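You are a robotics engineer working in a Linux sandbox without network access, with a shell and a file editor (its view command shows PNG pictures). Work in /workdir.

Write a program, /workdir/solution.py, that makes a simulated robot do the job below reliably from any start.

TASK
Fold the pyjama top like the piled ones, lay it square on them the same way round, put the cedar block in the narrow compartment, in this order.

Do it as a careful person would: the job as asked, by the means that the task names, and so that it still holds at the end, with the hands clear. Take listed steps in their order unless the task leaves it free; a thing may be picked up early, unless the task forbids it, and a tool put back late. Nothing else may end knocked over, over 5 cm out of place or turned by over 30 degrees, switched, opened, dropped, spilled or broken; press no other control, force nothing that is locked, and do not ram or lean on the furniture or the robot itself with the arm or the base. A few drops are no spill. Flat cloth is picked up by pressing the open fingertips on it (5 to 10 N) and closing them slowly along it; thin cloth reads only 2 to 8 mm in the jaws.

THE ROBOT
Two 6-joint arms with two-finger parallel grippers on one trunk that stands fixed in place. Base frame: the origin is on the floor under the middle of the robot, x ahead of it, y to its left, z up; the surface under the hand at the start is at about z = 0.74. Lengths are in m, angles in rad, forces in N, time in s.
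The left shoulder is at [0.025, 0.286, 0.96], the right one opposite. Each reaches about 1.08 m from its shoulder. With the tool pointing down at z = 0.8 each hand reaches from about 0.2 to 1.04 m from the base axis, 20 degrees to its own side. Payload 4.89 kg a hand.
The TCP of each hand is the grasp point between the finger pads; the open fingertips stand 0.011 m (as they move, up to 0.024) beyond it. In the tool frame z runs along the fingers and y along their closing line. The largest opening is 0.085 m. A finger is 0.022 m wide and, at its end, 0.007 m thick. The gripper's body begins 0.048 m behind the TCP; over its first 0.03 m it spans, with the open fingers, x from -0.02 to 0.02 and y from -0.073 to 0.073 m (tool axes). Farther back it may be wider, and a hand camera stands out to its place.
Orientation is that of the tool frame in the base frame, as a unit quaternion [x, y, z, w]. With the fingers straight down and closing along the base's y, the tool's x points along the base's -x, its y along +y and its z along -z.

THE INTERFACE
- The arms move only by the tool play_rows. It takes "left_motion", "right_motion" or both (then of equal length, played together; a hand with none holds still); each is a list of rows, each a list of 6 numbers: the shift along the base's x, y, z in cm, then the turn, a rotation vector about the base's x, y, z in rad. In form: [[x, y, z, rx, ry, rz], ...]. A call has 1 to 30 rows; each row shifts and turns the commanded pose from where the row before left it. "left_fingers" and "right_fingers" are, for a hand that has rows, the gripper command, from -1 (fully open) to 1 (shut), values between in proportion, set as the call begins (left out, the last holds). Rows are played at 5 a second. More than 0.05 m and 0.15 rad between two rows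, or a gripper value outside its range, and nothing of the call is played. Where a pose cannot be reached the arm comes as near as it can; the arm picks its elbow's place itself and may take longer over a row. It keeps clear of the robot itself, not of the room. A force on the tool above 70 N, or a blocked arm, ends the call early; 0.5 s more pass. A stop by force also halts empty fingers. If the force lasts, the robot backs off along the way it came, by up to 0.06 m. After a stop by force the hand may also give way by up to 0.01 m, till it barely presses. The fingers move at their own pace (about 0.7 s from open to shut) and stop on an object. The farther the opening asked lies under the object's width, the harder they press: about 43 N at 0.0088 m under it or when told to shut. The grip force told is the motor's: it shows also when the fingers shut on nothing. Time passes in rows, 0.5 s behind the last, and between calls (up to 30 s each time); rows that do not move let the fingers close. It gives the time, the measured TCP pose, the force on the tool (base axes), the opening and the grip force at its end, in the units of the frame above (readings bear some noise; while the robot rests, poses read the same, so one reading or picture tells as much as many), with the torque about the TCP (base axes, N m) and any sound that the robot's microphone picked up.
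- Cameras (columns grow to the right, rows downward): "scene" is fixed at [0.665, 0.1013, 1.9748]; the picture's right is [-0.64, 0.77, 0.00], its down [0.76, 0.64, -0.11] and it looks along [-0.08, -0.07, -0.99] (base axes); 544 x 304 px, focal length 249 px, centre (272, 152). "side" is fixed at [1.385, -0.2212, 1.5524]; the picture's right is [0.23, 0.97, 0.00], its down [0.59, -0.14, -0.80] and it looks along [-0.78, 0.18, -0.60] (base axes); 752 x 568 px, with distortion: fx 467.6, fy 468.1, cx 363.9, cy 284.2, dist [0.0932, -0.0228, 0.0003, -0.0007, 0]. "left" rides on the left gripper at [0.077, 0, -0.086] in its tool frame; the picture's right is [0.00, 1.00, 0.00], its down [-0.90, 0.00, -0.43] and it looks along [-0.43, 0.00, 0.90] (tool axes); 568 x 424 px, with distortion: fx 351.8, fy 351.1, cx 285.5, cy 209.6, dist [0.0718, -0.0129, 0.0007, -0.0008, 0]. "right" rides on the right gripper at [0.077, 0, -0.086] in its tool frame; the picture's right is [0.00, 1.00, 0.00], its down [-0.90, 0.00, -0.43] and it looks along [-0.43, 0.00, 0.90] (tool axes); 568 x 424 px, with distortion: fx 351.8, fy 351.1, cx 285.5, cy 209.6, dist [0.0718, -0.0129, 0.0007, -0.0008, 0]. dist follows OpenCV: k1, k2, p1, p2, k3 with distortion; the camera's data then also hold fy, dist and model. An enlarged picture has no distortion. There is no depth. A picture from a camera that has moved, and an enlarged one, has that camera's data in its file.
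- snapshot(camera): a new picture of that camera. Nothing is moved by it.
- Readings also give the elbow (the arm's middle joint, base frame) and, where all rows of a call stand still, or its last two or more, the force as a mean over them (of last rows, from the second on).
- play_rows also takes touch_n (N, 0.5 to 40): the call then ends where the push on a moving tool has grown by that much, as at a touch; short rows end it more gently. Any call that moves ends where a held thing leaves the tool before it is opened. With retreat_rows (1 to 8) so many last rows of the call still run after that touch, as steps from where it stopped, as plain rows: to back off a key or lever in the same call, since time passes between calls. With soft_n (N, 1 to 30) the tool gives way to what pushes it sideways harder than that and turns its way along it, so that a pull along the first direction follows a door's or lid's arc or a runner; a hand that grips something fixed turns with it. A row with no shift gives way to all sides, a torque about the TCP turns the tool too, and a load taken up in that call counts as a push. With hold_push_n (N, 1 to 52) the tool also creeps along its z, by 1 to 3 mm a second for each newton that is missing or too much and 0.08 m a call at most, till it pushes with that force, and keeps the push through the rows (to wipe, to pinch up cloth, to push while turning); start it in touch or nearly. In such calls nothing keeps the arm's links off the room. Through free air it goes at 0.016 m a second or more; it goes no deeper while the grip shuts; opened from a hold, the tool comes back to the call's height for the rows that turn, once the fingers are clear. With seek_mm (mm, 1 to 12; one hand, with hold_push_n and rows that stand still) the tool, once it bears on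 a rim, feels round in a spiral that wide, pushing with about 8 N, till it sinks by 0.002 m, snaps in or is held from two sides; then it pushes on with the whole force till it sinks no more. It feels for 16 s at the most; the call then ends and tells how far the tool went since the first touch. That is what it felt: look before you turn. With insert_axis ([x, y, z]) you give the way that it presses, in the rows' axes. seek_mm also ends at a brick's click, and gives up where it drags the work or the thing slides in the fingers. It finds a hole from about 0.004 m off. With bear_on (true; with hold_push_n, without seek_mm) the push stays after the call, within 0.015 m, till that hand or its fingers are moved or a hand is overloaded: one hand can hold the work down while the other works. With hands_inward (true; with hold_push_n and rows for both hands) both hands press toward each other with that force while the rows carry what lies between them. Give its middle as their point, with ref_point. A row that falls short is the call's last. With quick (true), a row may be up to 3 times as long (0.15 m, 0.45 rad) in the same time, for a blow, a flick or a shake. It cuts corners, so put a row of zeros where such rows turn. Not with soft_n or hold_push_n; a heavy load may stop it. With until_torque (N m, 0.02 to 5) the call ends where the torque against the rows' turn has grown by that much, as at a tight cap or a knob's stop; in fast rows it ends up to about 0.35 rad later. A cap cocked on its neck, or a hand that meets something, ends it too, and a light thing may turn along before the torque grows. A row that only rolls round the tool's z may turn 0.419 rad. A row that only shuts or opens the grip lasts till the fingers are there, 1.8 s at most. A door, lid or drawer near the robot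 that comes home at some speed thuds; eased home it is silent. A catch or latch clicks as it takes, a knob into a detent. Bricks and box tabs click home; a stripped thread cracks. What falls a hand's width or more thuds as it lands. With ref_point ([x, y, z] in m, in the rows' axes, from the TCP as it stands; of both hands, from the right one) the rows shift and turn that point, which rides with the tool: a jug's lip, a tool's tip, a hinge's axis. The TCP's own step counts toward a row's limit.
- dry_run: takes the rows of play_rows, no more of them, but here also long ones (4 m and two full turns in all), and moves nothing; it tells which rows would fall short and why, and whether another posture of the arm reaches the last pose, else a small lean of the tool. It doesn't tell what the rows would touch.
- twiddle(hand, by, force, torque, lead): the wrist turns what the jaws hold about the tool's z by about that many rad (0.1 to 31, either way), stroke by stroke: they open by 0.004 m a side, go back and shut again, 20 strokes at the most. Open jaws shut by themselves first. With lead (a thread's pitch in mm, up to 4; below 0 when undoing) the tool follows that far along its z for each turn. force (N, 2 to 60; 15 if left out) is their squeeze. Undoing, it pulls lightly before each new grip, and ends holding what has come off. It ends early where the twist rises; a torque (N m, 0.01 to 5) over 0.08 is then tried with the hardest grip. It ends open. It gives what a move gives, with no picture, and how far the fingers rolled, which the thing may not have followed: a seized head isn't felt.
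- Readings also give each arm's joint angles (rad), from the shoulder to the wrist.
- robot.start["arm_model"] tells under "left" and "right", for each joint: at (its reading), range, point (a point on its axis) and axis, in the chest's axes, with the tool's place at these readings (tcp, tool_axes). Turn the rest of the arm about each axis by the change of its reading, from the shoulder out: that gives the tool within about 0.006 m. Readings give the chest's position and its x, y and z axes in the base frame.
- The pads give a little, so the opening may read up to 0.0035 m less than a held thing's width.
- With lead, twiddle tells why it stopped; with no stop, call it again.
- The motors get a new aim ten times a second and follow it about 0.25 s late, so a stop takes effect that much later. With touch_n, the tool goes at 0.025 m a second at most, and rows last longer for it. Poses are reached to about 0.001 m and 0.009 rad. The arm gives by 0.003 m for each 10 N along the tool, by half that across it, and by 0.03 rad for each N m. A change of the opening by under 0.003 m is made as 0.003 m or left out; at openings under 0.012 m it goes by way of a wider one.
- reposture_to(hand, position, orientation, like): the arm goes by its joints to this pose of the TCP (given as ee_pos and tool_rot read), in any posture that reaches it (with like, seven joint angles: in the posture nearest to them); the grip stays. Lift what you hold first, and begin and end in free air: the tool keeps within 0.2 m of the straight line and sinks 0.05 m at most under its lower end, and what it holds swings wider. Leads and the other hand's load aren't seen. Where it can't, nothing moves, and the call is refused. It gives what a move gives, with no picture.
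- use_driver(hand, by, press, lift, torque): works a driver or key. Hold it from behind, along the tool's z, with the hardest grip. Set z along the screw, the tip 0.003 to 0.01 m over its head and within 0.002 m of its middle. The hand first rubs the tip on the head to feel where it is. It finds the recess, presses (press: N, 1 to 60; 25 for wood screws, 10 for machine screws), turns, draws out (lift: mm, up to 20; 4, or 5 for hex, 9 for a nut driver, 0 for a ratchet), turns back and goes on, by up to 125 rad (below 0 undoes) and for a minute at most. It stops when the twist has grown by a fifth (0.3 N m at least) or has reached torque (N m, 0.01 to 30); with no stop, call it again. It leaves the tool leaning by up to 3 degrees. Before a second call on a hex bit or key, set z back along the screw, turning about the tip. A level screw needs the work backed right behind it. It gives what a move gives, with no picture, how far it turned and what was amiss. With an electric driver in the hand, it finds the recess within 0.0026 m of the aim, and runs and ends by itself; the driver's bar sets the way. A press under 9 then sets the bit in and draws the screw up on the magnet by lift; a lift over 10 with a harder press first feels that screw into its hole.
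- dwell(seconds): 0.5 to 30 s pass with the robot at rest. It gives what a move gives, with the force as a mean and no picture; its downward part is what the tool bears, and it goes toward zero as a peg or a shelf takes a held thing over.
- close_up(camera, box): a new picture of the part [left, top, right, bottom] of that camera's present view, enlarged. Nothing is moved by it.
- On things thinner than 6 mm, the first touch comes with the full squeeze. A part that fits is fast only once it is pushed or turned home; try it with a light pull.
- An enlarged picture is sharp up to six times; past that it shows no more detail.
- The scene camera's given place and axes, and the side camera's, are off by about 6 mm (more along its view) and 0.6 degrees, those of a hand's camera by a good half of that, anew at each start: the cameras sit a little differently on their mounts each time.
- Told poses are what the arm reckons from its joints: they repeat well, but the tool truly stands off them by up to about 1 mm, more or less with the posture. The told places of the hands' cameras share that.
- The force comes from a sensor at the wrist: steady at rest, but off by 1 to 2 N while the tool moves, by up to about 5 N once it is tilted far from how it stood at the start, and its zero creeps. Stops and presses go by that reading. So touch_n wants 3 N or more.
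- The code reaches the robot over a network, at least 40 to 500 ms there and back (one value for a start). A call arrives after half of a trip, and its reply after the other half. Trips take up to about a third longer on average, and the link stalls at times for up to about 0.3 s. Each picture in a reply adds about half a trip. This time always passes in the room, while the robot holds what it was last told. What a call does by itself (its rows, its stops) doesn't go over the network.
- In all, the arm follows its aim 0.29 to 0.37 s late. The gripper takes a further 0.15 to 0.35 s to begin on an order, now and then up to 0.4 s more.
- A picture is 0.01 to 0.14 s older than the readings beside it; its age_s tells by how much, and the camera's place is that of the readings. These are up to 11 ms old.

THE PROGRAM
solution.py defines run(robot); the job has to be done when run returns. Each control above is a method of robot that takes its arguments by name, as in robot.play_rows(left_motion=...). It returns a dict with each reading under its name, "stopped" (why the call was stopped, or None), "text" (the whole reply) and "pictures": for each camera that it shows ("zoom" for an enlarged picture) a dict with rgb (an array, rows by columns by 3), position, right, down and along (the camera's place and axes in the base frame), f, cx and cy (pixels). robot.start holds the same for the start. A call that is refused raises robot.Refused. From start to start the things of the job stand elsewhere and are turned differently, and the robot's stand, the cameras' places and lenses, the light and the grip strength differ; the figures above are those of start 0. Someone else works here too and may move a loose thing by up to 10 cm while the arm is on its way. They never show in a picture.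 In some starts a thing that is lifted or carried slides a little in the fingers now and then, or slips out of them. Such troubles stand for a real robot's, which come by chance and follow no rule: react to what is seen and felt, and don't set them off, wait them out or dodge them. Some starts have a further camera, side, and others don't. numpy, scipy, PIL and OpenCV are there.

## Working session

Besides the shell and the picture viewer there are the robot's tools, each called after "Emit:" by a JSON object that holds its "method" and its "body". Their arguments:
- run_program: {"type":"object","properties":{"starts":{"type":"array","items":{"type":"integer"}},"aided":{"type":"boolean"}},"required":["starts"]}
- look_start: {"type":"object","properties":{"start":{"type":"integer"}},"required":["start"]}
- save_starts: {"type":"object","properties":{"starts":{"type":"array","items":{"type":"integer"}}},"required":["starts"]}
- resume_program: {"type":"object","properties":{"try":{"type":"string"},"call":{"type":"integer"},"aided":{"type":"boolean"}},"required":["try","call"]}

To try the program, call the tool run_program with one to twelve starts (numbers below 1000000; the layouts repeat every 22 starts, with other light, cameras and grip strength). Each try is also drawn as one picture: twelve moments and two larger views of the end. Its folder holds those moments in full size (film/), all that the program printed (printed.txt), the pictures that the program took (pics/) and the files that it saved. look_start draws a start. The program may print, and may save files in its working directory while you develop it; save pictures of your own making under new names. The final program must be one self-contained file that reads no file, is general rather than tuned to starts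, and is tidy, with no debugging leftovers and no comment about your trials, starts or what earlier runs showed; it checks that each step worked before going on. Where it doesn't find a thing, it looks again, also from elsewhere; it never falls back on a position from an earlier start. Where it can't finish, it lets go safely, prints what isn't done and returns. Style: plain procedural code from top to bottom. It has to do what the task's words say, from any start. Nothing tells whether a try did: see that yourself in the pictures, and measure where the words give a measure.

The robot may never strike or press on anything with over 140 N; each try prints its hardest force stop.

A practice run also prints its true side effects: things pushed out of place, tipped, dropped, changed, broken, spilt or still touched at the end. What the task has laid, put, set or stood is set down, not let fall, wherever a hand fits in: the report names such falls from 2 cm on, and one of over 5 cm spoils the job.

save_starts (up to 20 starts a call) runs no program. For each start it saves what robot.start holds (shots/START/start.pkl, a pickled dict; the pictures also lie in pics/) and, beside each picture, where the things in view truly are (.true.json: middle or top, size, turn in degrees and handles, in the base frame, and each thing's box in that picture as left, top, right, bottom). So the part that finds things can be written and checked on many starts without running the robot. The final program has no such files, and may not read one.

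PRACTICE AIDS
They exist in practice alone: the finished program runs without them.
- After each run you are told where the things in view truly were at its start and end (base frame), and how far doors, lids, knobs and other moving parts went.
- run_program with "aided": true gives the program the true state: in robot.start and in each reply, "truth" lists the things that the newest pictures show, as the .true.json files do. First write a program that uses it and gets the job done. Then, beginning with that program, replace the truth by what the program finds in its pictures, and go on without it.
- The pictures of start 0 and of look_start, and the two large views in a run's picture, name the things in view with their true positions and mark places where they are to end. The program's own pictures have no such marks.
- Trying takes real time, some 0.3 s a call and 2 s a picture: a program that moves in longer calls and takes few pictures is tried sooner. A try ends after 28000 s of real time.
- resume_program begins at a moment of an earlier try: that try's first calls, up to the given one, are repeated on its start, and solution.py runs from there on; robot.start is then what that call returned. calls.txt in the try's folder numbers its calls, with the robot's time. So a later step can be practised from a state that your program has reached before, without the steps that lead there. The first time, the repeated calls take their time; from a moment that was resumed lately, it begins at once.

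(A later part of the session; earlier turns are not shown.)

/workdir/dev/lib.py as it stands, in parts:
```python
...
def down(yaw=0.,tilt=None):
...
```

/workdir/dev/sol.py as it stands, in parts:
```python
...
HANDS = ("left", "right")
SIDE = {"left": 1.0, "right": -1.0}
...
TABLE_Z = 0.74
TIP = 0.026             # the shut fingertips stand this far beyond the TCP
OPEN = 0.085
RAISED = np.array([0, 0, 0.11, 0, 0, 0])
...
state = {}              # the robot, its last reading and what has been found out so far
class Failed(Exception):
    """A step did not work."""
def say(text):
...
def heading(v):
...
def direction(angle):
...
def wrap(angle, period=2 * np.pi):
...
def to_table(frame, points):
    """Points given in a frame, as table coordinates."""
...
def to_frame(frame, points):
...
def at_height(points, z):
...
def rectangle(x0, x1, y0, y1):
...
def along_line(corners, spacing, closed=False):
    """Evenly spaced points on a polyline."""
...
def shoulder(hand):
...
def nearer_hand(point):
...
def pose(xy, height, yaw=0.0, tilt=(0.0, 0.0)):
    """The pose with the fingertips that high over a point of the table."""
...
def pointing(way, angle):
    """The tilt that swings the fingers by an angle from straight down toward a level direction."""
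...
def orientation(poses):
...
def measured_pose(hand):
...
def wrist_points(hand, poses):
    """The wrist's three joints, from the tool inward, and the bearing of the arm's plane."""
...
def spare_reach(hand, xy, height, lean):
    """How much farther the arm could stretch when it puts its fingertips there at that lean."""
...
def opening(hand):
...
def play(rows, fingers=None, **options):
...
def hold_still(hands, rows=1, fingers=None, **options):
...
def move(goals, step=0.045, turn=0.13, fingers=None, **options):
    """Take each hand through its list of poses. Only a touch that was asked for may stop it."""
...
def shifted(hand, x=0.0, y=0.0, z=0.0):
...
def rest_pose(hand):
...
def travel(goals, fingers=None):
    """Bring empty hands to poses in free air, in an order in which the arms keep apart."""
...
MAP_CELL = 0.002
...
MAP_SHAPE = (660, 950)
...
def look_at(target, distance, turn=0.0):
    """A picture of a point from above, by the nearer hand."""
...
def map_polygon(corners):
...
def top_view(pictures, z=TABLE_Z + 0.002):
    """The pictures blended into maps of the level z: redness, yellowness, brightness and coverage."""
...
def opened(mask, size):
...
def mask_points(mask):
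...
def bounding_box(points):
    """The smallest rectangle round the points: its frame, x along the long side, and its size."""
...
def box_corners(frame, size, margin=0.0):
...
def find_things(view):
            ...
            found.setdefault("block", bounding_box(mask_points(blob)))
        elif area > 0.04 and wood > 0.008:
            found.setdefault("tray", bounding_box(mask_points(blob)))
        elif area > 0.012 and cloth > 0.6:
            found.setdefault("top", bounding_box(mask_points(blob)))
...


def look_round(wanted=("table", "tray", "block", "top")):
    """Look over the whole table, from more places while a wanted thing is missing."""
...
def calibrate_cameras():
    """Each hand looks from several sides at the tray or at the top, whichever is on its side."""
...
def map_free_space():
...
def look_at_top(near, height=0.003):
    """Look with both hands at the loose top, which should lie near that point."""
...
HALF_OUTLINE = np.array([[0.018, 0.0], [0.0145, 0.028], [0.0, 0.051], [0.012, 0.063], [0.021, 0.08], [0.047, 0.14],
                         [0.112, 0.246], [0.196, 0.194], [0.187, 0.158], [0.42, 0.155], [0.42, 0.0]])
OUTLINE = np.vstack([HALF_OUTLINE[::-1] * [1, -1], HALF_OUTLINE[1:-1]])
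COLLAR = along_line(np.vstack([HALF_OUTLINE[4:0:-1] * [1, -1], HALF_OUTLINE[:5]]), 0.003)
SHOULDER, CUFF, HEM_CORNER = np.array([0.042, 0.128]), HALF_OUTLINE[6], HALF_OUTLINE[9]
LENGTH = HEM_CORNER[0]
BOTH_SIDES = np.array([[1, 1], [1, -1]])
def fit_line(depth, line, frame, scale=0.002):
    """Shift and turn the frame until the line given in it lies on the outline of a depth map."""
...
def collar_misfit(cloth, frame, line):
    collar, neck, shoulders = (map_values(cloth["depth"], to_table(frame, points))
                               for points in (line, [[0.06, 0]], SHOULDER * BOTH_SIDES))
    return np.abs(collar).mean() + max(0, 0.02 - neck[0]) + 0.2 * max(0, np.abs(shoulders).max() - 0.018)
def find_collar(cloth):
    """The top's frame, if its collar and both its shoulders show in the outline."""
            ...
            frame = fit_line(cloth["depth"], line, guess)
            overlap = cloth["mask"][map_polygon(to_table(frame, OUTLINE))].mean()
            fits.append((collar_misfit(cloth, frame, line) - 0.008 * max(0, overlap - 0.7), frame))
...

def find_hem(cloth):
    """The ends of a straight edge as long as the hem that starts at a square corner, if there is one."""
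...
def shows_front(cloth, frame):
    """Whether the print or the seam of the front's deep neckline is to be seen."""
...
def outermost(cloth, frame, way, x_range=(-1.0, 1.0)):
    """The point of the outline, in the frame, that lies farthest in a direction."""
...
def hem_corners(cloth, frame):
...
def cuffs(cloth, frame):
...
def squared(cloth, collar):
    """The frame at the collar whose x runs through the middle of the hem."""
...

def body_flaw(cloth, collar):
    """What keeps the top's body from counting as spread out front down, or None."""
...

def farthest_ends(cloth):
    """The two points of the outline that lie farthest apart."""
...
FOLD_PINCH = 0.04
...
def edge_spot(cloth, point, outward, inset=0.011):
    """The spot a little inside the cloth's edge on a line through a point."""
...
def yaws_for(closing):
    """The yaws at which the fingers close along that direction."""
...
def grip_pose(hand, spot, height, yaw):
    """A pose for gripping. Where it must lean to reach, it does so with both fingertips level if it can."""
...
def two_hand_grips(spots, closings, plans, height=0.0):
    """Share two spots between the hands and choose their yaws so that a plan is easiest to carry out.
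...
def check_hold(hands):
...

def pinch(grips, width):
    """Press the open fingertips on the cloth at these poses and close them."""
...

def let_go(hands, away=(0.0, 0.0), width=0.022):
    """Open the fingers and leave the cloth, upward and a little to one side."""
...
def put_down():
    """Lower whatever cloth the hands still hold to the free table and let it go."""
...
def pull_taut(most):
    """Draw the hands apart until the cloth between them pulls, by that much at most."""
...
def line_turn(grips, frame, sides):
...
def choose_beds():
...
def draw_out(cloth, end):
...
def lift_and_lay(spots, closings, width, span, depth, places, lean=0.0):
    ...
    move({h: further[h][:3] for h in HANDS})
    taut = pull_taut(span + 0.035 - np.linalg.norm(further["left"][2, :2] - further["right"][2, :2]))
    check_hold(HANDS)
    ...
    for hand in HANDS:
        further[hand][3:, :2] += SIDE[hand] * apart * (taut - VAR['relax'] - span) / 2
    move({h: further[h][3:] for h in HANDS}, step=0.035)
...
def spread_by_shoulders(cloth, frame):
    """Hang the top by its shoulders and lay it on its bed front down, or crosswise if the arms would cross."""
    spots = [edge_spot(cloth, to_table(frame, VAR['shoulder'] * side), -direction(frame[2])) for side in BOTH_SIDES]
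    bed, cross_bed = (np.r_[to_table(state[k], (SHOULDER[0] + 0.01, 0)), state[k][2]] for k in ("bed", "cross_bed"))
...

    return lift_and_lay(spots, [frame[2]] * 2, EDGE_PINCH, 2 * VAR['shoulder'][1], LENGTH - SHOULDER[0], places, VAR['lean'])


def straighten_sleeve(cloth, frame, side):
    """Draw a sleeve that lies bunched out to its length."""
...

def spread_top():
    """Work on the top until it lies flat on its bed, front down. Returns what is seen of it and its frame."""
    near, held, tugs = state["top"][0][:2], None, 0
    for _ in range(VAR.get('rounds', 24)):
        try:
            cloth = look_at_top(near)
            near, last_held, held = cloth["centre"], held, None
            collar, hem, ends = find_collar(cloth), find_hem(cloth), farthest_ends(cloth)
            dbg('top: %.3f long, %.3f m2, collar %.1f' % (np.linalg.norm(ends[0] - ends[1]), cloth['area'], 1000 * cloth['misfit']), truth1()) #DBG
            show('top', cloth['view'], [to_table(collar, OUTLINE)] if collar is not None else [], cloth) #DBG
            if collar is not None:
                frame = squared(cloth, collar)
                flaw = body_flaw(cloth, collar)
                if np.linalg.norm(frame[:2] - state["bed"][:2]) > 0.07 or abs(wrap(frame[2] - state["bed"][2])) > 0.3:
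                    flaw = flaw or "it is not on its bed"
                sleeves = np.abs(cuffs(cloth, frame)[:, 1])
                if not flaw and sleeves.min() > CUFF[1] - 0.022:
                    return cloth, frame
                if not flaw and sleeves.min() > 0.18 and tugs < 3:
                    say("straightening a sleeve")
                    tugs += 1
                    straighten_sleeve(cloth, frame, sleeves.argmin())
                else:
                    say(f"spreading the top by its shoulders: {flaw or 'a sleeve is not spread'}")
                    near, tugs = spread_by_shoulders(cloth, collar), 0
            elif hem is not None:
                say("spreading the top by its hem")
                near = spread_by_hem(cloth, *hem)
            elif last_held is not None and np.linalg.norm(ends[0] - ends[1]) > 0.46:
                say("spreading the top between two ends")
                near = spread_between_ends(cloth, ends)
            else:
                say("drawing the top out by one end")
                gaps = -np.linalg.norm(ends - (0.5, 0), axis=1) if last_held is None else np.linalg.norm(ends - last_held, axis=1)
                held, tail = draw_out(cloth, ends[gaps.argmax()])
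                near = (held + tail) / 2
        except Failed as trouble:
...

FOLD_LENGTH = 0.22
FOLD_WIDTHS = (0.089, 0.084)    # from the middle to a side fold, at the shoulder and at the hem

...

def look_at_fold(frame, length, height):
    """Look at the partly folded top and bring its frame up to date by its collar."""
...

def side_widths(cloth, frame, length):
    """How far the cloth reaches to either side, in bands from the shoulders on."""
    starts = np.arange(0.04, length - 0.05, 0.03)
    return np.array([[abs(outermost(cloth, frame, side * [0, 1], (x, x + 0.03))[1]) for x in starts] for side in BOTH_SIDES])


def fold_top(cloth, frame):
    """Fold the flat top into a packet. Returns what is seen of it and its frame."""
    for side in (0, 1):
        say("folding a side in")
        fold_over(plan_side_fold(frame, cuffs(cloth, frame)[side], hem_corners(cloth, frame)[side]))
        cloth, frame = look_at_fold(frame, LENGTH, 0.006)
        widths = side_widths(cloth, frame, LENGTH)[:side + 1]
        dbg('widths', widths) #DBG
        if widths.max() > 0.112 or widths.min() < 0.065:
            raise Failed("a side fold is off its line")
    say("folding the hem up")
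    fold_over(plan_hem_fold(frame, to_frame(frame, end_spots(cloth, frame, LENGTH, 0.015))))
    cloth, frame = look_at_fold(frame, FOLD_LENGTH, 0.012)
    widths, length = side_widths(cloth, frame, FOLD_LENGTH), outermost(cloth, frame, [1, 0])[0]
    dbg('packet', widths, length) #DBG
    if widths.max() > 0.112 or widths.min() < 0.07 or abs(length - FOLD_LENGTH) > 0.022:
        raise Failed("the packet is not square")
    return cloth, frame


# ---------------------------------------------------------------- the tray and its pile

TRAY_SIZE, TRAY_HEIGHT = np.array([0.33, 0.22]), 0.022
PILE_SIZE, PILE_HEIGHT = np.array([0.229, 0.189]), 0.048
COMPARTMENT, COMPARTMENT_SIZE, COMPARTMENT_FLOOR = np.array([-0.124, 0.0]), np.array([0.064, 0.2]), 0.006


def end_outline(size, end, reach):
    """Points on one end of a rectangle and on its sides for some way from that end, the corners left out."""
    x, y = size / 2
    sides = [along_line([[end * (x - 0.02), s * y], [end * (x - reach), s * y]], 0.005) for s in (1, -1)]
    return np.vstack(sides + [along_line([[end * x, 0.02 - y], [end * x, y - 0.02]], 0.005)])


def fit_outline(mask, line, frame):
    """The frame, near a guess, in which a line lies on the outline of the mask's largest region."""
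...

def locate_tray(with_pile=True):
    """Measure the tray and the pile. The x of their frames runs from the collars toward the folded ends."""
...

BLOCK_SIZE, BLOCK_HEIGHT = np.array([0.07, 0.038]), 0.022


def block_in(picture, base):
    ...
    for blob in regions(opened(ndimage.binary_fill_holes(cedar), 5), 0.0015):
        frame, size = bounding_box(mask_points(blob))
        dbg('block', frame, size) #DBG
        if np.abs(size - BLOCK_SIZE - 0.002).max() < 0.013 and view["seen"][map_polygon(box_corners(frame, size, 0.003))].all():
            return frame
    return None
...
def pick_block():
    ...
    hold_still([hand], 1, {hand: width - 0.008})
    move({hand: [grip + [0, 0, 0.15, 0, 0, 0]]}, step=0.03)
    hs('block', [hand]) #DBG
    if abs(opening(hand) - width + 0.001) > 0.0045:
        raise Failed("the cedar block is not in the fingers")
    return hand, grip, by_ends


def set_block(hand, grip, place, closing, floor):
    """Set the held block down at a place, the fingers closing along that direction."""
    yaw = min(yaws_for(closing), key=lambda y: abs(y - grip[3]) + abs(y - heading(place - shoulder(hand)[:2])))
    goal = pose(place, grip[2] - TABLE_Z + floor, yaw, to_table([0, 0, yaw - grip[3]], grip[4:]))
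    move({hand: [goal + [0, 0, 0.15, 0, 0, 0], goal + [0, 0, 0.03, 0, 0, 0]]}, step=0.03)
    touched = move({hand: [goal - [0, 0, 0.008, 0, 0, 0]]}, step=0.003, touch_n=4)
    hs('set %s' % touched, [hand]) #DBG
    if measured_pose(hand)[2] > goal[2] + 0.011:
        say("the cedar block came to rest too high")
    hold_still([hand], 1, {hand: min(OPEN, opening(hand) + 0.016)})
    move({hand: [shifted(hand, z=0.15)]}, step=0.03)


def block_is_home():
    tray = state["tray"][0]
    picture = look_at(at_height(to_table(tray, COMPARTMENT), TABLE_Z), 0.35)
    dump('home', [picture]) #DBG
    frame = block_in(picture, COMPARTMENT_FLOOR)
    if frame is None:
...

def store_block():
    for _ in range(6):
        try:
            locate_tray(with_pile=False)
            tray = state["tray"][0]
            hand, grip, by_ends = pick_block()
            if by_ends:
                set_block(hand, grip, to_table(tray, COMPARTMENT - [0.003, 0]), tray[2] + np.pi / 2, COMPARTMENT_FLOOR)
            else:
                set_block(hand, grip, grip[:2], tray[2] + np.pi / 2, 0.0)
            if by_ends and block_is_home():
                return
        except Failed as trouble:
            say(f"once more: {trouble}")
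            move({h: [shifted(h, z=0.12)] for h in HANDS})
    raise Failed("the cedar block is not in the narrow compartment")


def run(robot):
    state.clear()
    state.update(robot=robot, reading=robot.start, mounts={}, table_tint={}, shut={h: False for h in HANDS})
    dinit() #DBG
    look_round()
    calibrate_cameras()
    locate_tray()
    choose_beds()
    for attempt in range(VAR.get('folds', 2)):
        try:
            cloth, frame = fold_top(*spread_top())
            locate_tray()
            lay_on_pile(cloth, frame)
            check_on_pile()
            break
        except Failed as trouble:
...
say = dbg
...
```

View /tmp/m.png

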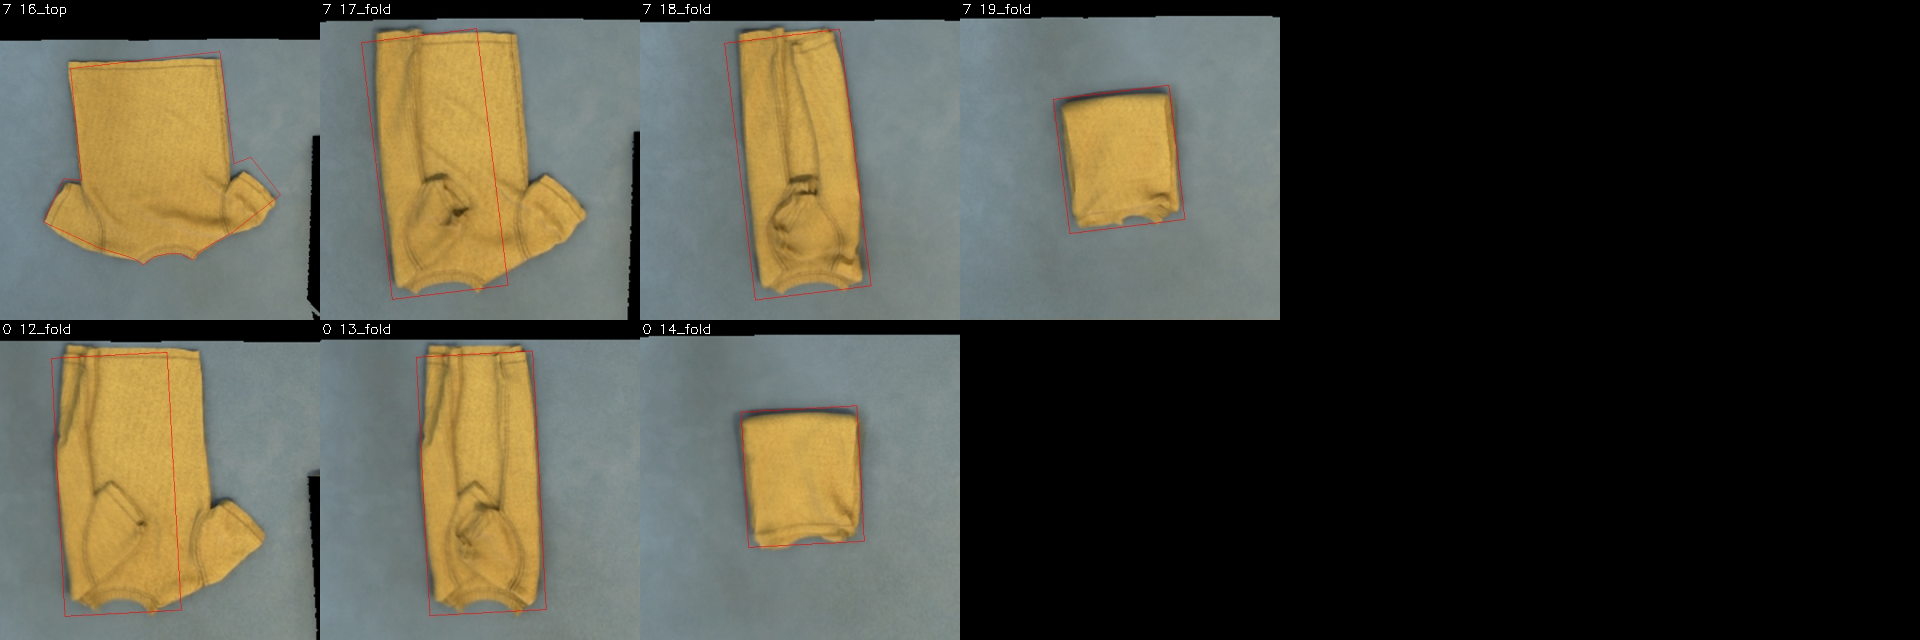

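```bash
cd /workdir; python3 - <<'E'
s=open('src/55_hold.py').read()
old=s[s.index("def pinch("):s.index("def let_go(")]
new='''def close_on_cloth(grips, width):
    """Press the open fingertips on the cloth at these poses, close them and lift them a little."""
    hands = list(grips)
    if any(state["shut"][h] for h in hands):
        hold_still(hands, 1, {h: width for h in hands})
    move({h: [g + [0, 0, 0.004, 0, 0, 0]] for h, g in grips.items()}, step=0.04)
    for _ in range(9):
        before = {h: measured_pose(h)[2] for h in hands}
        hold_still(hands, 3, hold_push_n=7)
        if all(before[h] - measured_pose(h)[2] < 0.006 or state["reading"][h + "_contact_force"][2] > 3 for h in hands):
            break
    hs('pressed', hands) #DBG
    hold_still(hands, 3, {h: 0.0 for h in hands}, hold_push_n=7)
    hs('pinched', hands) #DBG
    play({h: [[0, 0, 0.75, 0, 0, 0]] * 2 + [[0] * 6] * 2 for h in hands})
    hs('lifted', hands) #DBG


def pinch(grips, width):
    """Take hold of the cloth at these poses. A hand that gets too little tries again, opened wider."""
    travel({h: g + RAISED for h, g in grips.items()}, {h: width for h in grips})
    pending = grips
    for wider in (0.0, 0.006, 0.014):
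        close_on_cloth(pending, width + wider)
        pending = {h: g for h, g in grips.items() if opening(h) < 0.0014}
        if not pending:
            break
    check_hold(grips)


'''
s=s.replace(old,new); open('src/55_hold.py','w').write(s)

s=open('src/50_shape.py').read()
s=s.replace("SHOULDER, CUFF, HEM_CORNER = np.array([0.042, 0.128]), HALF_OUTLINE[6], HALF_OUTLINE[9]","COLLAR_TIP, CUFF, HEM_CORNER = HALF_OUTLINE[[2, 6, 9]]\nSHOULDER = np.array([0.057, 0.155])")
s=s.replace("[[0.06, 0]], SHOULDER * BOTH_SIDES))","[[0.06, 0]], [0.042, 0.128] * BOTH_SIDES))")
old=s[s.index("            overlap = cloth"):s.index("def find_hem")]
new='''            covered = cloth["mask"][map_polygon(to_table(frame, OUTLINE))]
            stray = max(0, 0.95 - covered.sum() / cloth["mask"].sum())
            fits.append((collar_misfit(cloth, frame, line) + 0.01 * stray - 0.005 * (covered.mean() - 0.45), frame))
    misfit, frame = min(fits, key=lambda fit: fit[0])
    cloth['misfit'] = misfit #DBG
    return frame if misfit < 0.0027 else None


def shoulder_points(cloth, frame):
    """The outer ends of the shoulders: where the outline has led equally far from the collar's tips."""
    outline = to_frame(frame, cloth["outline"])
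    points = []
    for mirror in BOTH_SIDES:
        reach = np.linalg.norm(outline - COLLAR_TIP * mirror, axis=1) - np.linalg.norm(SHOULDER - COLLAR_TIP)
        points.append(outline[np.argmin(5 * np.abs(reach) + np.linalg.norm(outline - SHOULDER * mirror, axis=1))])
    return to_table(frame, points)


'''
s=s.replace(old,new); open('src/50_shape.py','w').write(s)

s=open('src/60_spread.py').read()
s=s.replace("    spots = [edge_spot(cloth, to_table(frame, VAR['shoulder'] * side), -direction(frame[2])) for side in BOTH_SIDES]","    spots = [edge_spot(cloth, point, -direction(frame[2]), 0.012) for point in shoulder_points(cloth, frame)]")
s=s.replace("2 * VAR['shoulder'][1], LENGTH - SHOULDER[0], places, VAR['lean'])","2 * SHOULDER[1], LENGTH - SHOULDER[0], places, 0.5)")
s=s.replace("    taut = pull_taut(span + 0.035 - np.linalg.norm(further[\"left\"][2, :2] - further[\"right\"][2, :2]))","    taut = pull_taut(span + 0.03 - np.linalg.norm(further[\"left\"][2, :2] - further[\"right\"][2, :2]))")
s=s.replace("(taut - VAR['relax'] - span)","(taut - 0.006 - span)")
old=s[s.index("def straighten_sleeve"):]
new='''def spread_top():
    """Work on the top until it lies flat on its bed, front down. Returns what is seen of it and its frame."""
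    near, held, by_shoulders, nearly_flat = state["top"][0][:2], None, 0, 0
    for _ in range(VAR.get('rounds', 24)):
        try:
            cloth = look_at_top(near)
            near, last_held, held = cloth["centre"], held, None
            collar, hem, ends = find_collar(cloth), find_hem(cloth), farthest_ends(cloth)
            dbg('top: %.3f long, %.3f m2, collar %.1f' % (np.linalg.norm(ends[0] - ends[1]), cloth['area'], 1000 * cloth['misfit']), truth1()) #DBG
            show('top', cloth['view'], [to_table(collar, OUTLINE)] if collar is not None else [], cloth) #DBG
            flaw = "its collar does not show" if collar is None else flaw_of(cloth, collar, min(nearly_flat, 3))
            if flaw is None:
                return cloth, squared(cloth, collar)
            nearly_flat += cloth["area"] > 0.125
            if collar is not None and by_shoulders < 4:
                say(f"spreading the top by its shoulders: {flaw}")
                by_shoulders += 1
                near = spread_by_shoulders(cloth, collar)
                continue
            by_shoulders = 0
            if hem is not None:
                say("spreading the top by its hem")
                near = spread_by_hem(cloth, *hem)
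            elif last_held is not None and np.linalg.norm(ends[0] - ends[1]) > 0.46:
                say("spreading the top between two ends")
                near = spread_between_ends(cloth, ends)
            else:
                say("drawing the top out by one end")
                gaps = -np.linalg.norm(ends - (0.5, 0), axis=1) if last_held is None else np.linalg.norm(ends - last_held, axis=1)
                held, tail = draw_out(cloth, ends[gaps.argmax()])
                near = (held + tail) / 2
        except Failed as trouble:
            say(f"once more: {trouble}")
            put_down()
    raise Failed("the top would not lie flat")
'''
s=s.replace(old,new); open('src/60_spread.py','w').write(s)

s=open('src/50_shape.py').read()
old=s[s.index("def body_flaw"):s.index("def farthest_ends")]
new='''def flaw_of(cloth, collar, leniency):
    """What keeps the top from counting as spread out on its bed, front down, or None."""
    frame, bed = squared(cloth, collar), state["bed"]
    hem, sleeves = hem_corners(cloth, frame), np.abs(cuffs(cloth, frame)[:, 1])
    body = map_polygon(to_table(frame, rectangle(0.06, LENGTH - 0.025, -0.135, 0.135)))
    dbg('body', hem.ravel(), 'cuffs', cuffs(cloth, frame).ravel(), 'skew %.3f' % (frame[2] - collar[2]), 'cover %.3f' % cloth["mask"][body].mean()) #DBG
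    checks = {"its front is up": not shows_front(cloth, frame),
              "it is not drawn out": hem[:, 0].mean() > LENGTH - 0.025 and cloth["mask"][body].mean() > 0.98,
              "its hem is not spread": hem[0, 1] - hem[1, 1] > 0.275,
              "it lies askew": abs(hem[0, 0] - hem[1, 0]) < 0.036 and abs(frame[2] - collar[2]) < 0.11 + 0.01 * leniency,
              "a sleeve is not spread": sleeves.min() > 0.22 - 0.007 * leniency,
              "it is off its bed": np.linalg.norm(frame[:2] - bed[:2]) < 0.07 and abs(wrap(frame[2] - bed[2])) < 0.25}
    return next((flaw for flaw, fine in checks.items() if not fine), None)


'''
s=s.replace(old,new); open('src/50_shape.py','w').write(s)

s=open('src/70_fold.py').read()
s=s.replace("FOLD_LENGTH = 0.22\nFOLD_WIDTHS = (0.089, 0.084)","FOLD_LENGTH = 0.225\nFOLD_WIDTHS = (0.09, 0.087)")
old=s[s.index("def look_at_fold"):]
new='''def side_widths(cloth, frame, length):
    """How far the cloth reaches to either side, in bands from the shoulders on."""
    starts = np.arange(0.04, length - 0.05, 0.03)
    return np.array([[abs(outermost(cloth, frame, side * [0, 1], (x, x + 0.03))[1]) for x in starts] for side in BOTH_SIDES])


def fold_top(cloth, frame):
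    """Fold the flat top into a packet. Returns what is seen of it and its frame."""
    for side in (0, 1):
        say("folding a side in")
        fold_over(plan_side_fold(frame, cuffs(cloth, frame)[side], hem_corners(cloth, frame)[side]))
        cloth = look_at_top(to_table(frame, (LENGTH / 2, 0)), 0.006)
        collar = fit_line(cloth["depth"], COLLAR[4:-4], frame)
        dbg('fold look', to_frame(frame, collar[:2]), collar[2] - frame[2], truth1()) #DBG
        if np.linalg.norm(collar[:2] - frame[:2]) < 0.03:
            frame = np.r_[collar[:2], frame[2]]
        show('fold', cloth['view'], [to_table(frame, rectangle(0, LENGTH, -0.09, 0.09))], cloth, 0.26) #DBG
        widths = side_widths(cloth, frame, LENGTH)[:side + 1]
        dbg('widths', widths.min(1), widths.max(1)) #DBG
        if widths.max() > 0.108 or widths.min() < 0.065:
            raise Failed("a side fold is off its line")
    say("folding the hem up")
    fold_over(plan_hem_fold(frame, to_frame(frame, end_spots(cloth, frame, LENGTH, 0.015))))
    return look_at_packet(frame)


def look_at_packet(frame):
    """Look at the folded top and check its size. Returns what is seen of it, its frame and its length."""
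    cloth = look_at_top(to_table(frame, (FOLD_LENGTH / 2, 0)), 0.012)
    box, size = bounding_box(cloth["outline"])
    angle = frame[2] + wrap(box[2] - frame[2], np.pi / 2)
    outline = to_frame(np.r_[box[:2], angle], cloth["outline"])
    length, width = np.ptp(outline, axis=0)
    frame = np.r_[box[:2] - length / 2 * direction(angle), angle]
    show('fold', cloth['view'], [to_table(frame, rectangle(0, length, -width / 2, width / 2))], cloth, 0.26) #DBG
    dbg('packet %.3f x %.3f fill %.3f' % (length, width, cloth["area"] / (length * width)), truth1()) #DBG
    if np.abs([length, width] - PILE_SIZE).max() > 0.02 or cloth["area"] < 0.85 * length * width:
        raise Failed("the folded top is not of the piled ones' size")
    return cloth, frame, length
'''
s=s.replace(old,new); open('src/70_fold.py','w').write(s)

s=open('src/40_find.py').read()
s=s.replace('''            found.setdefault("tray", bounding_box(mask_points(blob)))
''','''            frame, size = bounding_box(mask_points(blob))
            frame[2] += np.pi * (to_frame(frame, mask_points(blob & (yellow > 0.5)).mean(0))[0] < 0)
            found.setdefault("tray", (frame, size))
''').replace("elif area > 0.04 and wood > 0.008:","elif area > 0.04 and wood > 0.008 and cloth > 0.2:")
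open('src/40_find.py','w').write(s)

s=open('src/75_stack.py').read()
head=s[:s.index("def locate_tray")]
head=head.replace("PILE_SIZE, PILE_HEIGHT = np.array([0.229, 0.189]), 0.048","PILE_SIZE, PILE_HEIGHT = np.array([0.225, 0.185]), 0.048\nPILE_OUTLINE = np.array([[-0.07, 0.09], [0.0, 0.087], [0.09, 0.083], [0.106, 0.06], [0.11, 0.0]])")
head=head.replace(head[head.index("def end_outline"):head.index("def fit_outline")],'''def mirrored(half):
    """Evenly spaced points on a line and on its mirror image beyond the x axis."""
    return np.vstack([along_line(np.asarray(half) * mirror, 0.005) for mirror in BOTH_SIDES])


''')
new='''def locate_tray():
    """Measure the tray by its end with the narrow compartment. The x of its frame runs toward the pile."""
    x, y = TRAY_SIZE / 2
    rim = np.vstack([mirrored([[-0.02, y], [0.02 - x, y]]), mirrored([[-x, y - 0.02], [-x, 0.0]])])
    for turn in (0.0, 0.5, -0.5):
        tray = state["tray"][0]
        picture = look_at(at_height(to_table(tray, (-0.11, 0)), TABLE_Z + TRAY_HEIGHT), 0.42, turn)
        dump('tray', [picture]) #DBG
        view = top_view([picture], TABLE_Z + TRAY_HEIGHT)
        around = map_polygon(box_corners(tray, TRAY_SIZE, 0.03)) & map_polygon(box_corners(*state["table"], -0.004))
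        tray = fit_outline(view["seen"] & around & (view["red"] + view["yellow"] > 0.27), rim, tray)
        if tray is not None and view["seen"][map_polygon(to_table(tray, rectangle(-x - 0.004, -0.1, -0.08, 0.08)))].all():
            state["tray"] = tray, TRAY_SIZE
            map_free_space()
            return tray
        look_round(("tray",))
    raise Failed("the tray cannot be made out")


def print_place(view, pile):
    """The middle, in the pile's frame, and the area of the white print on whatever lies uppermost there."""
    within = view["seen"] & map_polygon(box_corners(pile, PILE_SIZE, -0.008))
    level = np.median(view["bright"][within])
    white = mask_points(opened(within & (view["yellow"] < 0.2) & (view["red"] < 0.1) & (view["bright"] > level), 3))
    return (to_frame(pile, white.mean(0)) if len(white) else np.zeros(2)), len(white) * MAP_CELL ** 2


def locate_pile():
    """Measure the pile. The x of its frame runs from the collars toward the folded ends."""
    for turn in (0.0, 0.5, -0.5):
        tray = locate_tray()
        pile = np.r_[to_table(tray, (0.044, 0)), tray[2]]
        picture = look_at(at_height(pile[:2], TABLE_Z + PILE_HEIGHT), 0.46, turn)
        dump('pile', [picture]) #DBG
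        view = top_view([picture], TABLE_Z + PILE_HEIGHT - 0.006)
        pile = fit_outline(cloth_colour(view) & map_polygon(box_corners(*state["tray"], 0.02)), mirrored(PILE_OUTLINE), pile)
        if pile is not None:
            state["pile"], state["print"] = pile, print_place(view, pile)
            dbg('tray', tray, np.degrees(wrap(tray[2])) + 90, 'pile', pile, np.degrees(wrap(pile[2])) + 90, state["print"]) #DBG
            return pile
    raise Failed("the pile cannot be made out")


def slide_tray(goal):
    """Take the tray by its rim at the narrow compartment and slide it until it stands in that frame."""
    rim = (0.004 - TRAY_SIZE[0] / 2, 0)
    for _ in range(3):
        tray = locate_tray()
        if np.linalg.norm(tray[:2] - goal[:2]) < 0.012 and abs(wrap(tray[2] - goal[2])) < 0.06:
            return
        hand = nearer_hand(tray)
        yaw = yaws_for(tray[2])[0]
        grip = grip_pose(hand, to_table(tray, rim), 0.011, yaw)
        travel({hand: grip + RAISED}, {hand: 0.045})
        move({hand: [grip + [0, 0, 0.02, 0, 0, 0]]})
        if not move({hand: [grip]}, step=0.005, touch_n=6):
            hold_still([hand], 1, {hand: 0.0})
            hs('rim', [hand]) #DBG
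            if 0.002 < opening(hand) < 0.014:
                end = grip_pose(hand, to_table(goal, rim), 0.011, yaw + wrap(goal[2] - tray[2]))
                move({hand: [end]}, step=0.005, touch_n=20)
                hs('slid', [hand]) #DBG
                state["tray"] = tray + np.r_[measured_pose(hand)[:2] - grip[:2], 0], TRAY_SIZE
            hold_still([hand], 1, {hand: 0.035})
        move({hand: [shifted(hand, z=0.12)]})
    raise Failed("the tray does not slide")


def plan_laying(spots, closing, pile, end, height):
    """Plan how the packet is hung from two spots on its folded end and laid on the pile, that end last."""
    half, sides = np.linalg.norm(spots[0] - spots[1]) / 2 + 0.003, np.sign(np.cos(pile[2]))
    route = ((end - 0.3, 0.3), (end - 0.28, 0.225), (end - 0.12, PILE_HEIGHT + 0.075), (end, PILE_HEIGHT + 0.014))
    if min(spare_reach(h, to_table(pile, (end, sides * SIDE[h] * half)), route[-1][1], 0.55) for h in HANDS) < 0:
        raise Failed("the pile is too far away for both hands")

    def plans(grips, order):
        turn, further = line_turn(grips, pile, sides), {}
        for hand, grip in grips.items():
            lift = [pose(grip[:2] - back * direction(closing), height + z, grip[3]) for back, z in ((0.02, 0.1), (0.15, 0.21))]
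            lay = [pose(to_table(pile, (x, sides * SIDE[hand] * half)), z, grip[3] + turn) for x, z in route]
            further[hand] = np.array(lift + [pose(lift[-1][:2], 0.3, grip[3])] + lay)
        yield further, 0.0

    return two_hand_grips(spots, [closing] * 2, plans, height)


def tray_place_for(spots, closing):
    """Where the tray has to stand, drawn along its length no farther than need be, for both hands to reach the pile."""
    tray, pile, options = state["tray"][0], state["pile"], []
    for draw in [0.0] + list(np.arange(0.04, 0.29, 0.02)):
        shift = np.r_[-draw * direction(tray[2]), 0]
        try:
            options.append((plan_laying(spots, closing, pile + shift, 0.105, 0.005)[0], tray + shift))
        except Failed:
            continue
        if options[-1][0] > 0.015:
            break
    if not options:
        raise Failed("both hands cannot reach the pile")
    dbg('tray place', max(options, key=lambda option: option[0]), tray) #DBG
    return max(options, key=lambda option: option[0])[1]


def lay_packet(spots, closing, pile, length, height):
    """Hang the packet from its folded end and lay it on the pile, which turns its collar to the top."""
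    _, grips, further = plan_laying(spots, closing, pile, length / 2 - 0.016, height)
    pinch(grips, FOLD_PINCH)
    move({h: p[:4] for h, p in further.items()}, step=0.03)
    check_hold(HANDS)
    dsnap('carry', r=110) #DBG
    move({h: p[4:] for h, p in further.items()}, step=0.025)
    hs('down') #DBG
    dbg('lean', [np.linalg.norm(measured_pose(h)[4:]) for h in HANDS]) #DBG
    let_go(HANDS, width=0.03)


def stack_top(cloth, frame, length):
    spots = end_spots(cloth, frame, length, 0.018)
    home = locate_tray()
    place = tray_place_for(spots, frame[2])
    moved = np.linalg.norm(place[:2] - home[:2]) > 0.01
    if moved:
        say("drawing the tray nearer")
        slide_tray(place)
    pile = locate_pile()
    cloth, frame, length = look_at_packet(frame)
    lay_packet(end_spots(cloth, frame, length, 0.018), frame[2], pile, length, 0.005)
    check_on_pile()
    if moved:
        say("pushing the tray back")
        slide_tray(home)


def check_on_pile():
    pile = state["pile"]
    pictures = [look_at(at_height(pile[:2], TABLE_Z + PILE_HEIGHT + 0.02), 0.46, turn) for turn in (0.0, 0.7, -0.7)]
    dump('stack', pictures) #DBG
    view = top_view(pictures[:1], TABLE_Z + PILE_HEIGHT + 0.018) #DBG
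    show('stack', view, [box_corners(pile, PILE_SIZE)], {'print': np.zeros(MAP_SHAPE, bool), 'points': pile[None, :2]}, 0.17) #DBG
    dbg('on pile', print_place(view, pile), truth(), truth('folded pyjama top')) #DBG
    dsnap('done', at=np.r_[pile[:2], 0.79], r=60) #DBG

'''
open('src/75_stack.py','w').write(head+new)

s=open('src/80_block.py').read()
old=s[s.index("    move({hand: [grip + [0, 0, 0.15, 0, 0, 0]]}, step=0.03)\n    hs('block'"):s.index("def block_is_home")]
new='''    hs('block', [hand]) #DBG
    move({hand: [grip + [0, 0, CARRY_HEIGHT, 0, 0, 0]]}, step=0.015)
    hs('block', [hand]) #DBG
    if abs(opening(hand) - width + 0.001) > 0.0045:
        raise Failed("the cedar block is not in the fingers")
    return hand, grip, by_ends


def set_block(hand, grip, via, place, closing, floor):
    """Carry the held block low by way of a point and set it down at a place, the fingers closing along a direction."""
    yaw = min(yaws_for(closing), key=lambda y: abs(y - grip[3]) + abs(y - heading(place - shoulder(hand)[:2])))
    height = grip[2] - TABLE_Z
    goal = pose(place, height + floor, yaw, to_table([0, 0, yaw - grip[3]], grip[4:]))
    above = pose(place, height + CARRY_HEIGHT, yaw, goal[4:])
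    move({hand: [pose(via, height + CARRY_HEIGHT, grip[3], grip[4:]), above]}, step=0.025)
    touched = move({hand: [goal - [0, 0, 0.008, 0, 0, 0]]}, step=0.003, touch_n=4)
    hs('set %s' % touched, [hand]) #DBG
    if measured_pose(hand)[2] > goal[2] + 0.008:
        raise Failed("the cedar block came to rest too high")
    hold_still([hand], 1, {hand: min(OPEN, opening(hand) + 0.016)})
    move({hand: [shifted(hand, z=0.15)]}, step=0.03)


'''
s=s.replace(old,new)
s=s.replace("BLOCK_SIZE, BLOCK_HEIGHT = np.array([0.07, 0.038]), 0.022","BLOCK_SIZE, BLOCK_HEIGHT = np.array([0.07, 0.038]), 0.022\nCARRY_HEIGHT = 0.038")
old=s[s.index("def store_block"):]
new='''def store_block():
    for _ in range(6):
        try:
            tray = locate_tray()
            hand, grip, by_ends = pick_block()
            try:
                if by_ends:
                    via = to_table(tray, (COMPARTMENT[0], to_frame(tray, grip[:2])[1]))
                    set_block(hand, grip, via, to_table(tray, COMPARTMENT), tray[2] + np.pi / 2, COMPARTMENT_FLOOR)
                else:
                    set_block(hand, grip, grip[:2], grip[:2], tray[2] + np.pi / 2, 0.0)
            except Failed:
                if BLOCK_SIZE[1] - 0.005 < opening(hand) < BLOCK_SIZE[0] + 0.004:
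                    move({hand: [shifted(hand, z=0.02)]})
                    set_block(hand, grip, grip[:2], grip[:2], grip[3] + np.pi / 2, 0.0)
                raise
            if by_ends and block_is_home():
                return
        except Failed as trouble:
            say(f"once more: {trouble}")
            move({h: [shifted(h, z=0.12)] for h in HANDS})
    raise Failed("the cedar block is not in the narrow compartment")

'''
s=s.replace(old,new); open('src/80_block.py','w').write(s)

s=open('src/90_run.py').read()
s=s.replace("    locate_tray()\n    choose_beds()","    locate_pile()\n    choose_beds()").replace('''            cloth, frame = fold_top(*spread_top())
            locate_tray()
            lay_on_pile(cloth, frame)
            check_on_pile()
''','''            stack_top(*fold_top(*spread_top()))
''')
open('src/90_run.py','w').write(s)
E
cat > dev/variants.py <<'E'
VAR['rounds'] = 10
VAR['folds'] = 1
E
cat > dev/e_tray.py <<'E'
def run(robot):
    state.clear()
    state.update(robot=robot, reading=robot.start, mounts={}, table_tint={}, shut={h: False for h in HANDS})
    dinit()
    look_round(); calibrate_cameras(); locate_pile(); choose_beds()
    dbg(truth('linen tray'), truth('folded pyjama top'))
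    if D['start'] == 15:
        travel({h: rest_pose(h) for h in HANDS})
        for hand in ('right',):
          for bearing in (0.0, 0.55, 1.0):
            for lean in (0, 0.25, 0.5):
                for z in (0.01, 0.12, 0.3):
                    ok = []
                    for r in np.arange(0.2, 0.45, 0.03):
                        g = pose(shoulder(hand)[:2] + r * direction(bearing), z, 1.57, pointing(direction(0.0), lean)); now = measured_pose(hand)
                        R = orientation(np.array([now, g])); tcp = np.array([now, g])[:, :3] - TIP * R.apply([0, 0, 1.0])
                        t = robot.dry_run(right_motion=[list(100 * (tcp[1] - tcp[0])) + list((R[1] * R[0].inv()).as_rotvec())])['text']
                        inner = wrist_points(hand, g[None])[2][0] - shoulder(hand)
                        ok.append('%.2f%s' % (np.hypot(*inner[:2]), 'x' if 'short' in t and 'no row' not in t.lower() else '.'))
                        if (bearing, lean, z) == (0.0, 0.5, 0.01): dbg(t[:300])
                    dbg(bearing, lean, z, *ok)
    bed = state['bed']; spots = to_table(bed, [0.215, 0.072] * BOTH_SIDES)
    home = locate_tray()
    place = tray_place_for(spots, bed[2])
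    slide_tray(place); locate_pile(); dbg(truth('linen tray'), truth('folded pyjama top'))
    slide_tray(home); locate_pile(); dbg(truth('linen tray'), truth('folded pyjama top'))
    store_block()
    travel({h: rest_pose(h) for h in HANDS})
E
python3 dev/build.py dev/e_tray.py && python3 -m pyflakes dev/sol.py | head
```

```text
python3.13: No module named pyflakes
```

Emit:
{"method": "run_program", "body": {"starts": [15,11,5], "aided": true}}

```text
start 15: the program ran to its end; ended at 162 s after 331 calls; force stops 0; side effects: none; picture: runs/016_start15/film.png
truly, at the start (base frame, m): yellow pyjama top middle [0.724, -0.495, 0.775], its own corners (two of the hem, then the upper outer ends) [[0.79, -0.523, 0.742], [0.736, -0.503, 0.741], [0.719, -0.397, 0.745], [0.76, -0.577, 0.741]], the middle of its top edge [0.639, -0.441, 0.742], 19% lying open; cedar block middle [0.904, 0.518, 0.751], turned -70.0 degrees; narrow compartment top [0.774, 0.329, 0.746], turned 94.0 degrees; linen tray middle [0.898, 0.337, 0.751], turned 94.0 degrees
truly, at the end (base frame, m): yellow pyjama top middle [0.724, -0.495, 0.775], its own corners (two of the hem, then the upper outer ends) [[0.79, -0.523, 0.742], [0.736, -0.503, 0.741], [0.719, -0.397, 0.745], [0.76, -0.577, 0.741]], the middle of its top edge [0.639, -0.441, 0.742], 19% lying open; cedar block middle [0.78, 0.328, 0.757], turned -86.0 degrees; narrow compartment top [0.777, 0.329, 0.746], turned 94.0 degrees

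start 11: the program ran to its end; ended at 103 s after 71 calls; force stops 0; side effects: none; picture: runs/016_start11/film.png
truly, at the start (base frame, m): yellow pyjama top middle [0.676, 0.383, 0.775], its own corners (two of the hem, then the upper outer ends) [[0.604, 0.394, 0.742], [0.661, 0.387, 0.741], [0.705, 0.289, 0.745], [0.621, 0.453, 0.741]], the middle of its top edge [0.771, 0.351, 0.742], 19% lying open; cedar block middle [0.413, -0.663, 0.751], turned 157.0 degrees; narrow compartment top [0.555, -0.489, 0.746], turned -94.0 degrees
truly, at the end (base frame, m): yellow pyjama top middle [0.676, 0.383, 0.775], its own corners (two of the hem, then the upper outer ends) [[0.604, 0.394, 0.742], [0.661, 0.387, 0.741], [0.705, 0.289, 0.745], [0.621, 0.453, 0.741]], the middle of its top edge [0.771, 0.351, 0.742], 19% lying open; cedar block middle [0.558, -0.489, 0.757], turned -95.0 degrees; narrow compartment top [0.556, -0.489, 0.746], turned -95.0 degrees; folded pyjama top middle [0.388, -0.471, 0.777], turned -94.0 degrees; folded pyjama top middle [0.398, -0.483, 0.756], turned -96.0 degrees; linen tray middle [0.432, -0.478, 0.751], turned -95.0 degrees

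start 5: the program ran to its end; ended at 118 s after 73 calls; force stops 0; side effects: none; picture: runs/016_start5/film.png
truly, at the start (base frame, m): yellow pyjama top middle [0.535, -0.409, 0.775], its own corners (two of the hem, then the upper outer ends) [[0.608, -0.414, 0.742], [0.55, -0.411, 0.741], [0.5, -0.317, 0.745], [0.595, -0.474, 0.741]], the middle of its top edge [0.438, -0.383, 0.742], 18% lying open; cedar block middle [0.768, 0.628, 0.751], turned 125.0 degrees; narrow compartment top [0.641, 0.433, 0.746], turned 93.0 degrees; folded pyjama top middle [0.809, 0.438, 0.777], turned 94.0 degrees; linen tray middle [0.766, 0.439, 0.751], turned 93.0 degrees; folded pyjama top middle [0.796, 0.443, 0.756], turned 92.0 degrees
truly, at the end (base frame, m): yellow pyjama top middle [0.535, -0.409, 0.775], its own corners (two of the hem, then the upper outer ends) [[0.608, -0.414, 0.742], [0.55, -0.411, 0.741], [0.5, -0.317, 0.745], [0.595, -0.474, 0.741]], the middle of its top edge [0.438, -0.383, 0.742], 18% lying open; cedar block middle [0.64, 0.435, 0.757], turned 94.0 degrees; narrow compartment top [0.641, 0.433, 0.746], turned 93.0 degrees
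```

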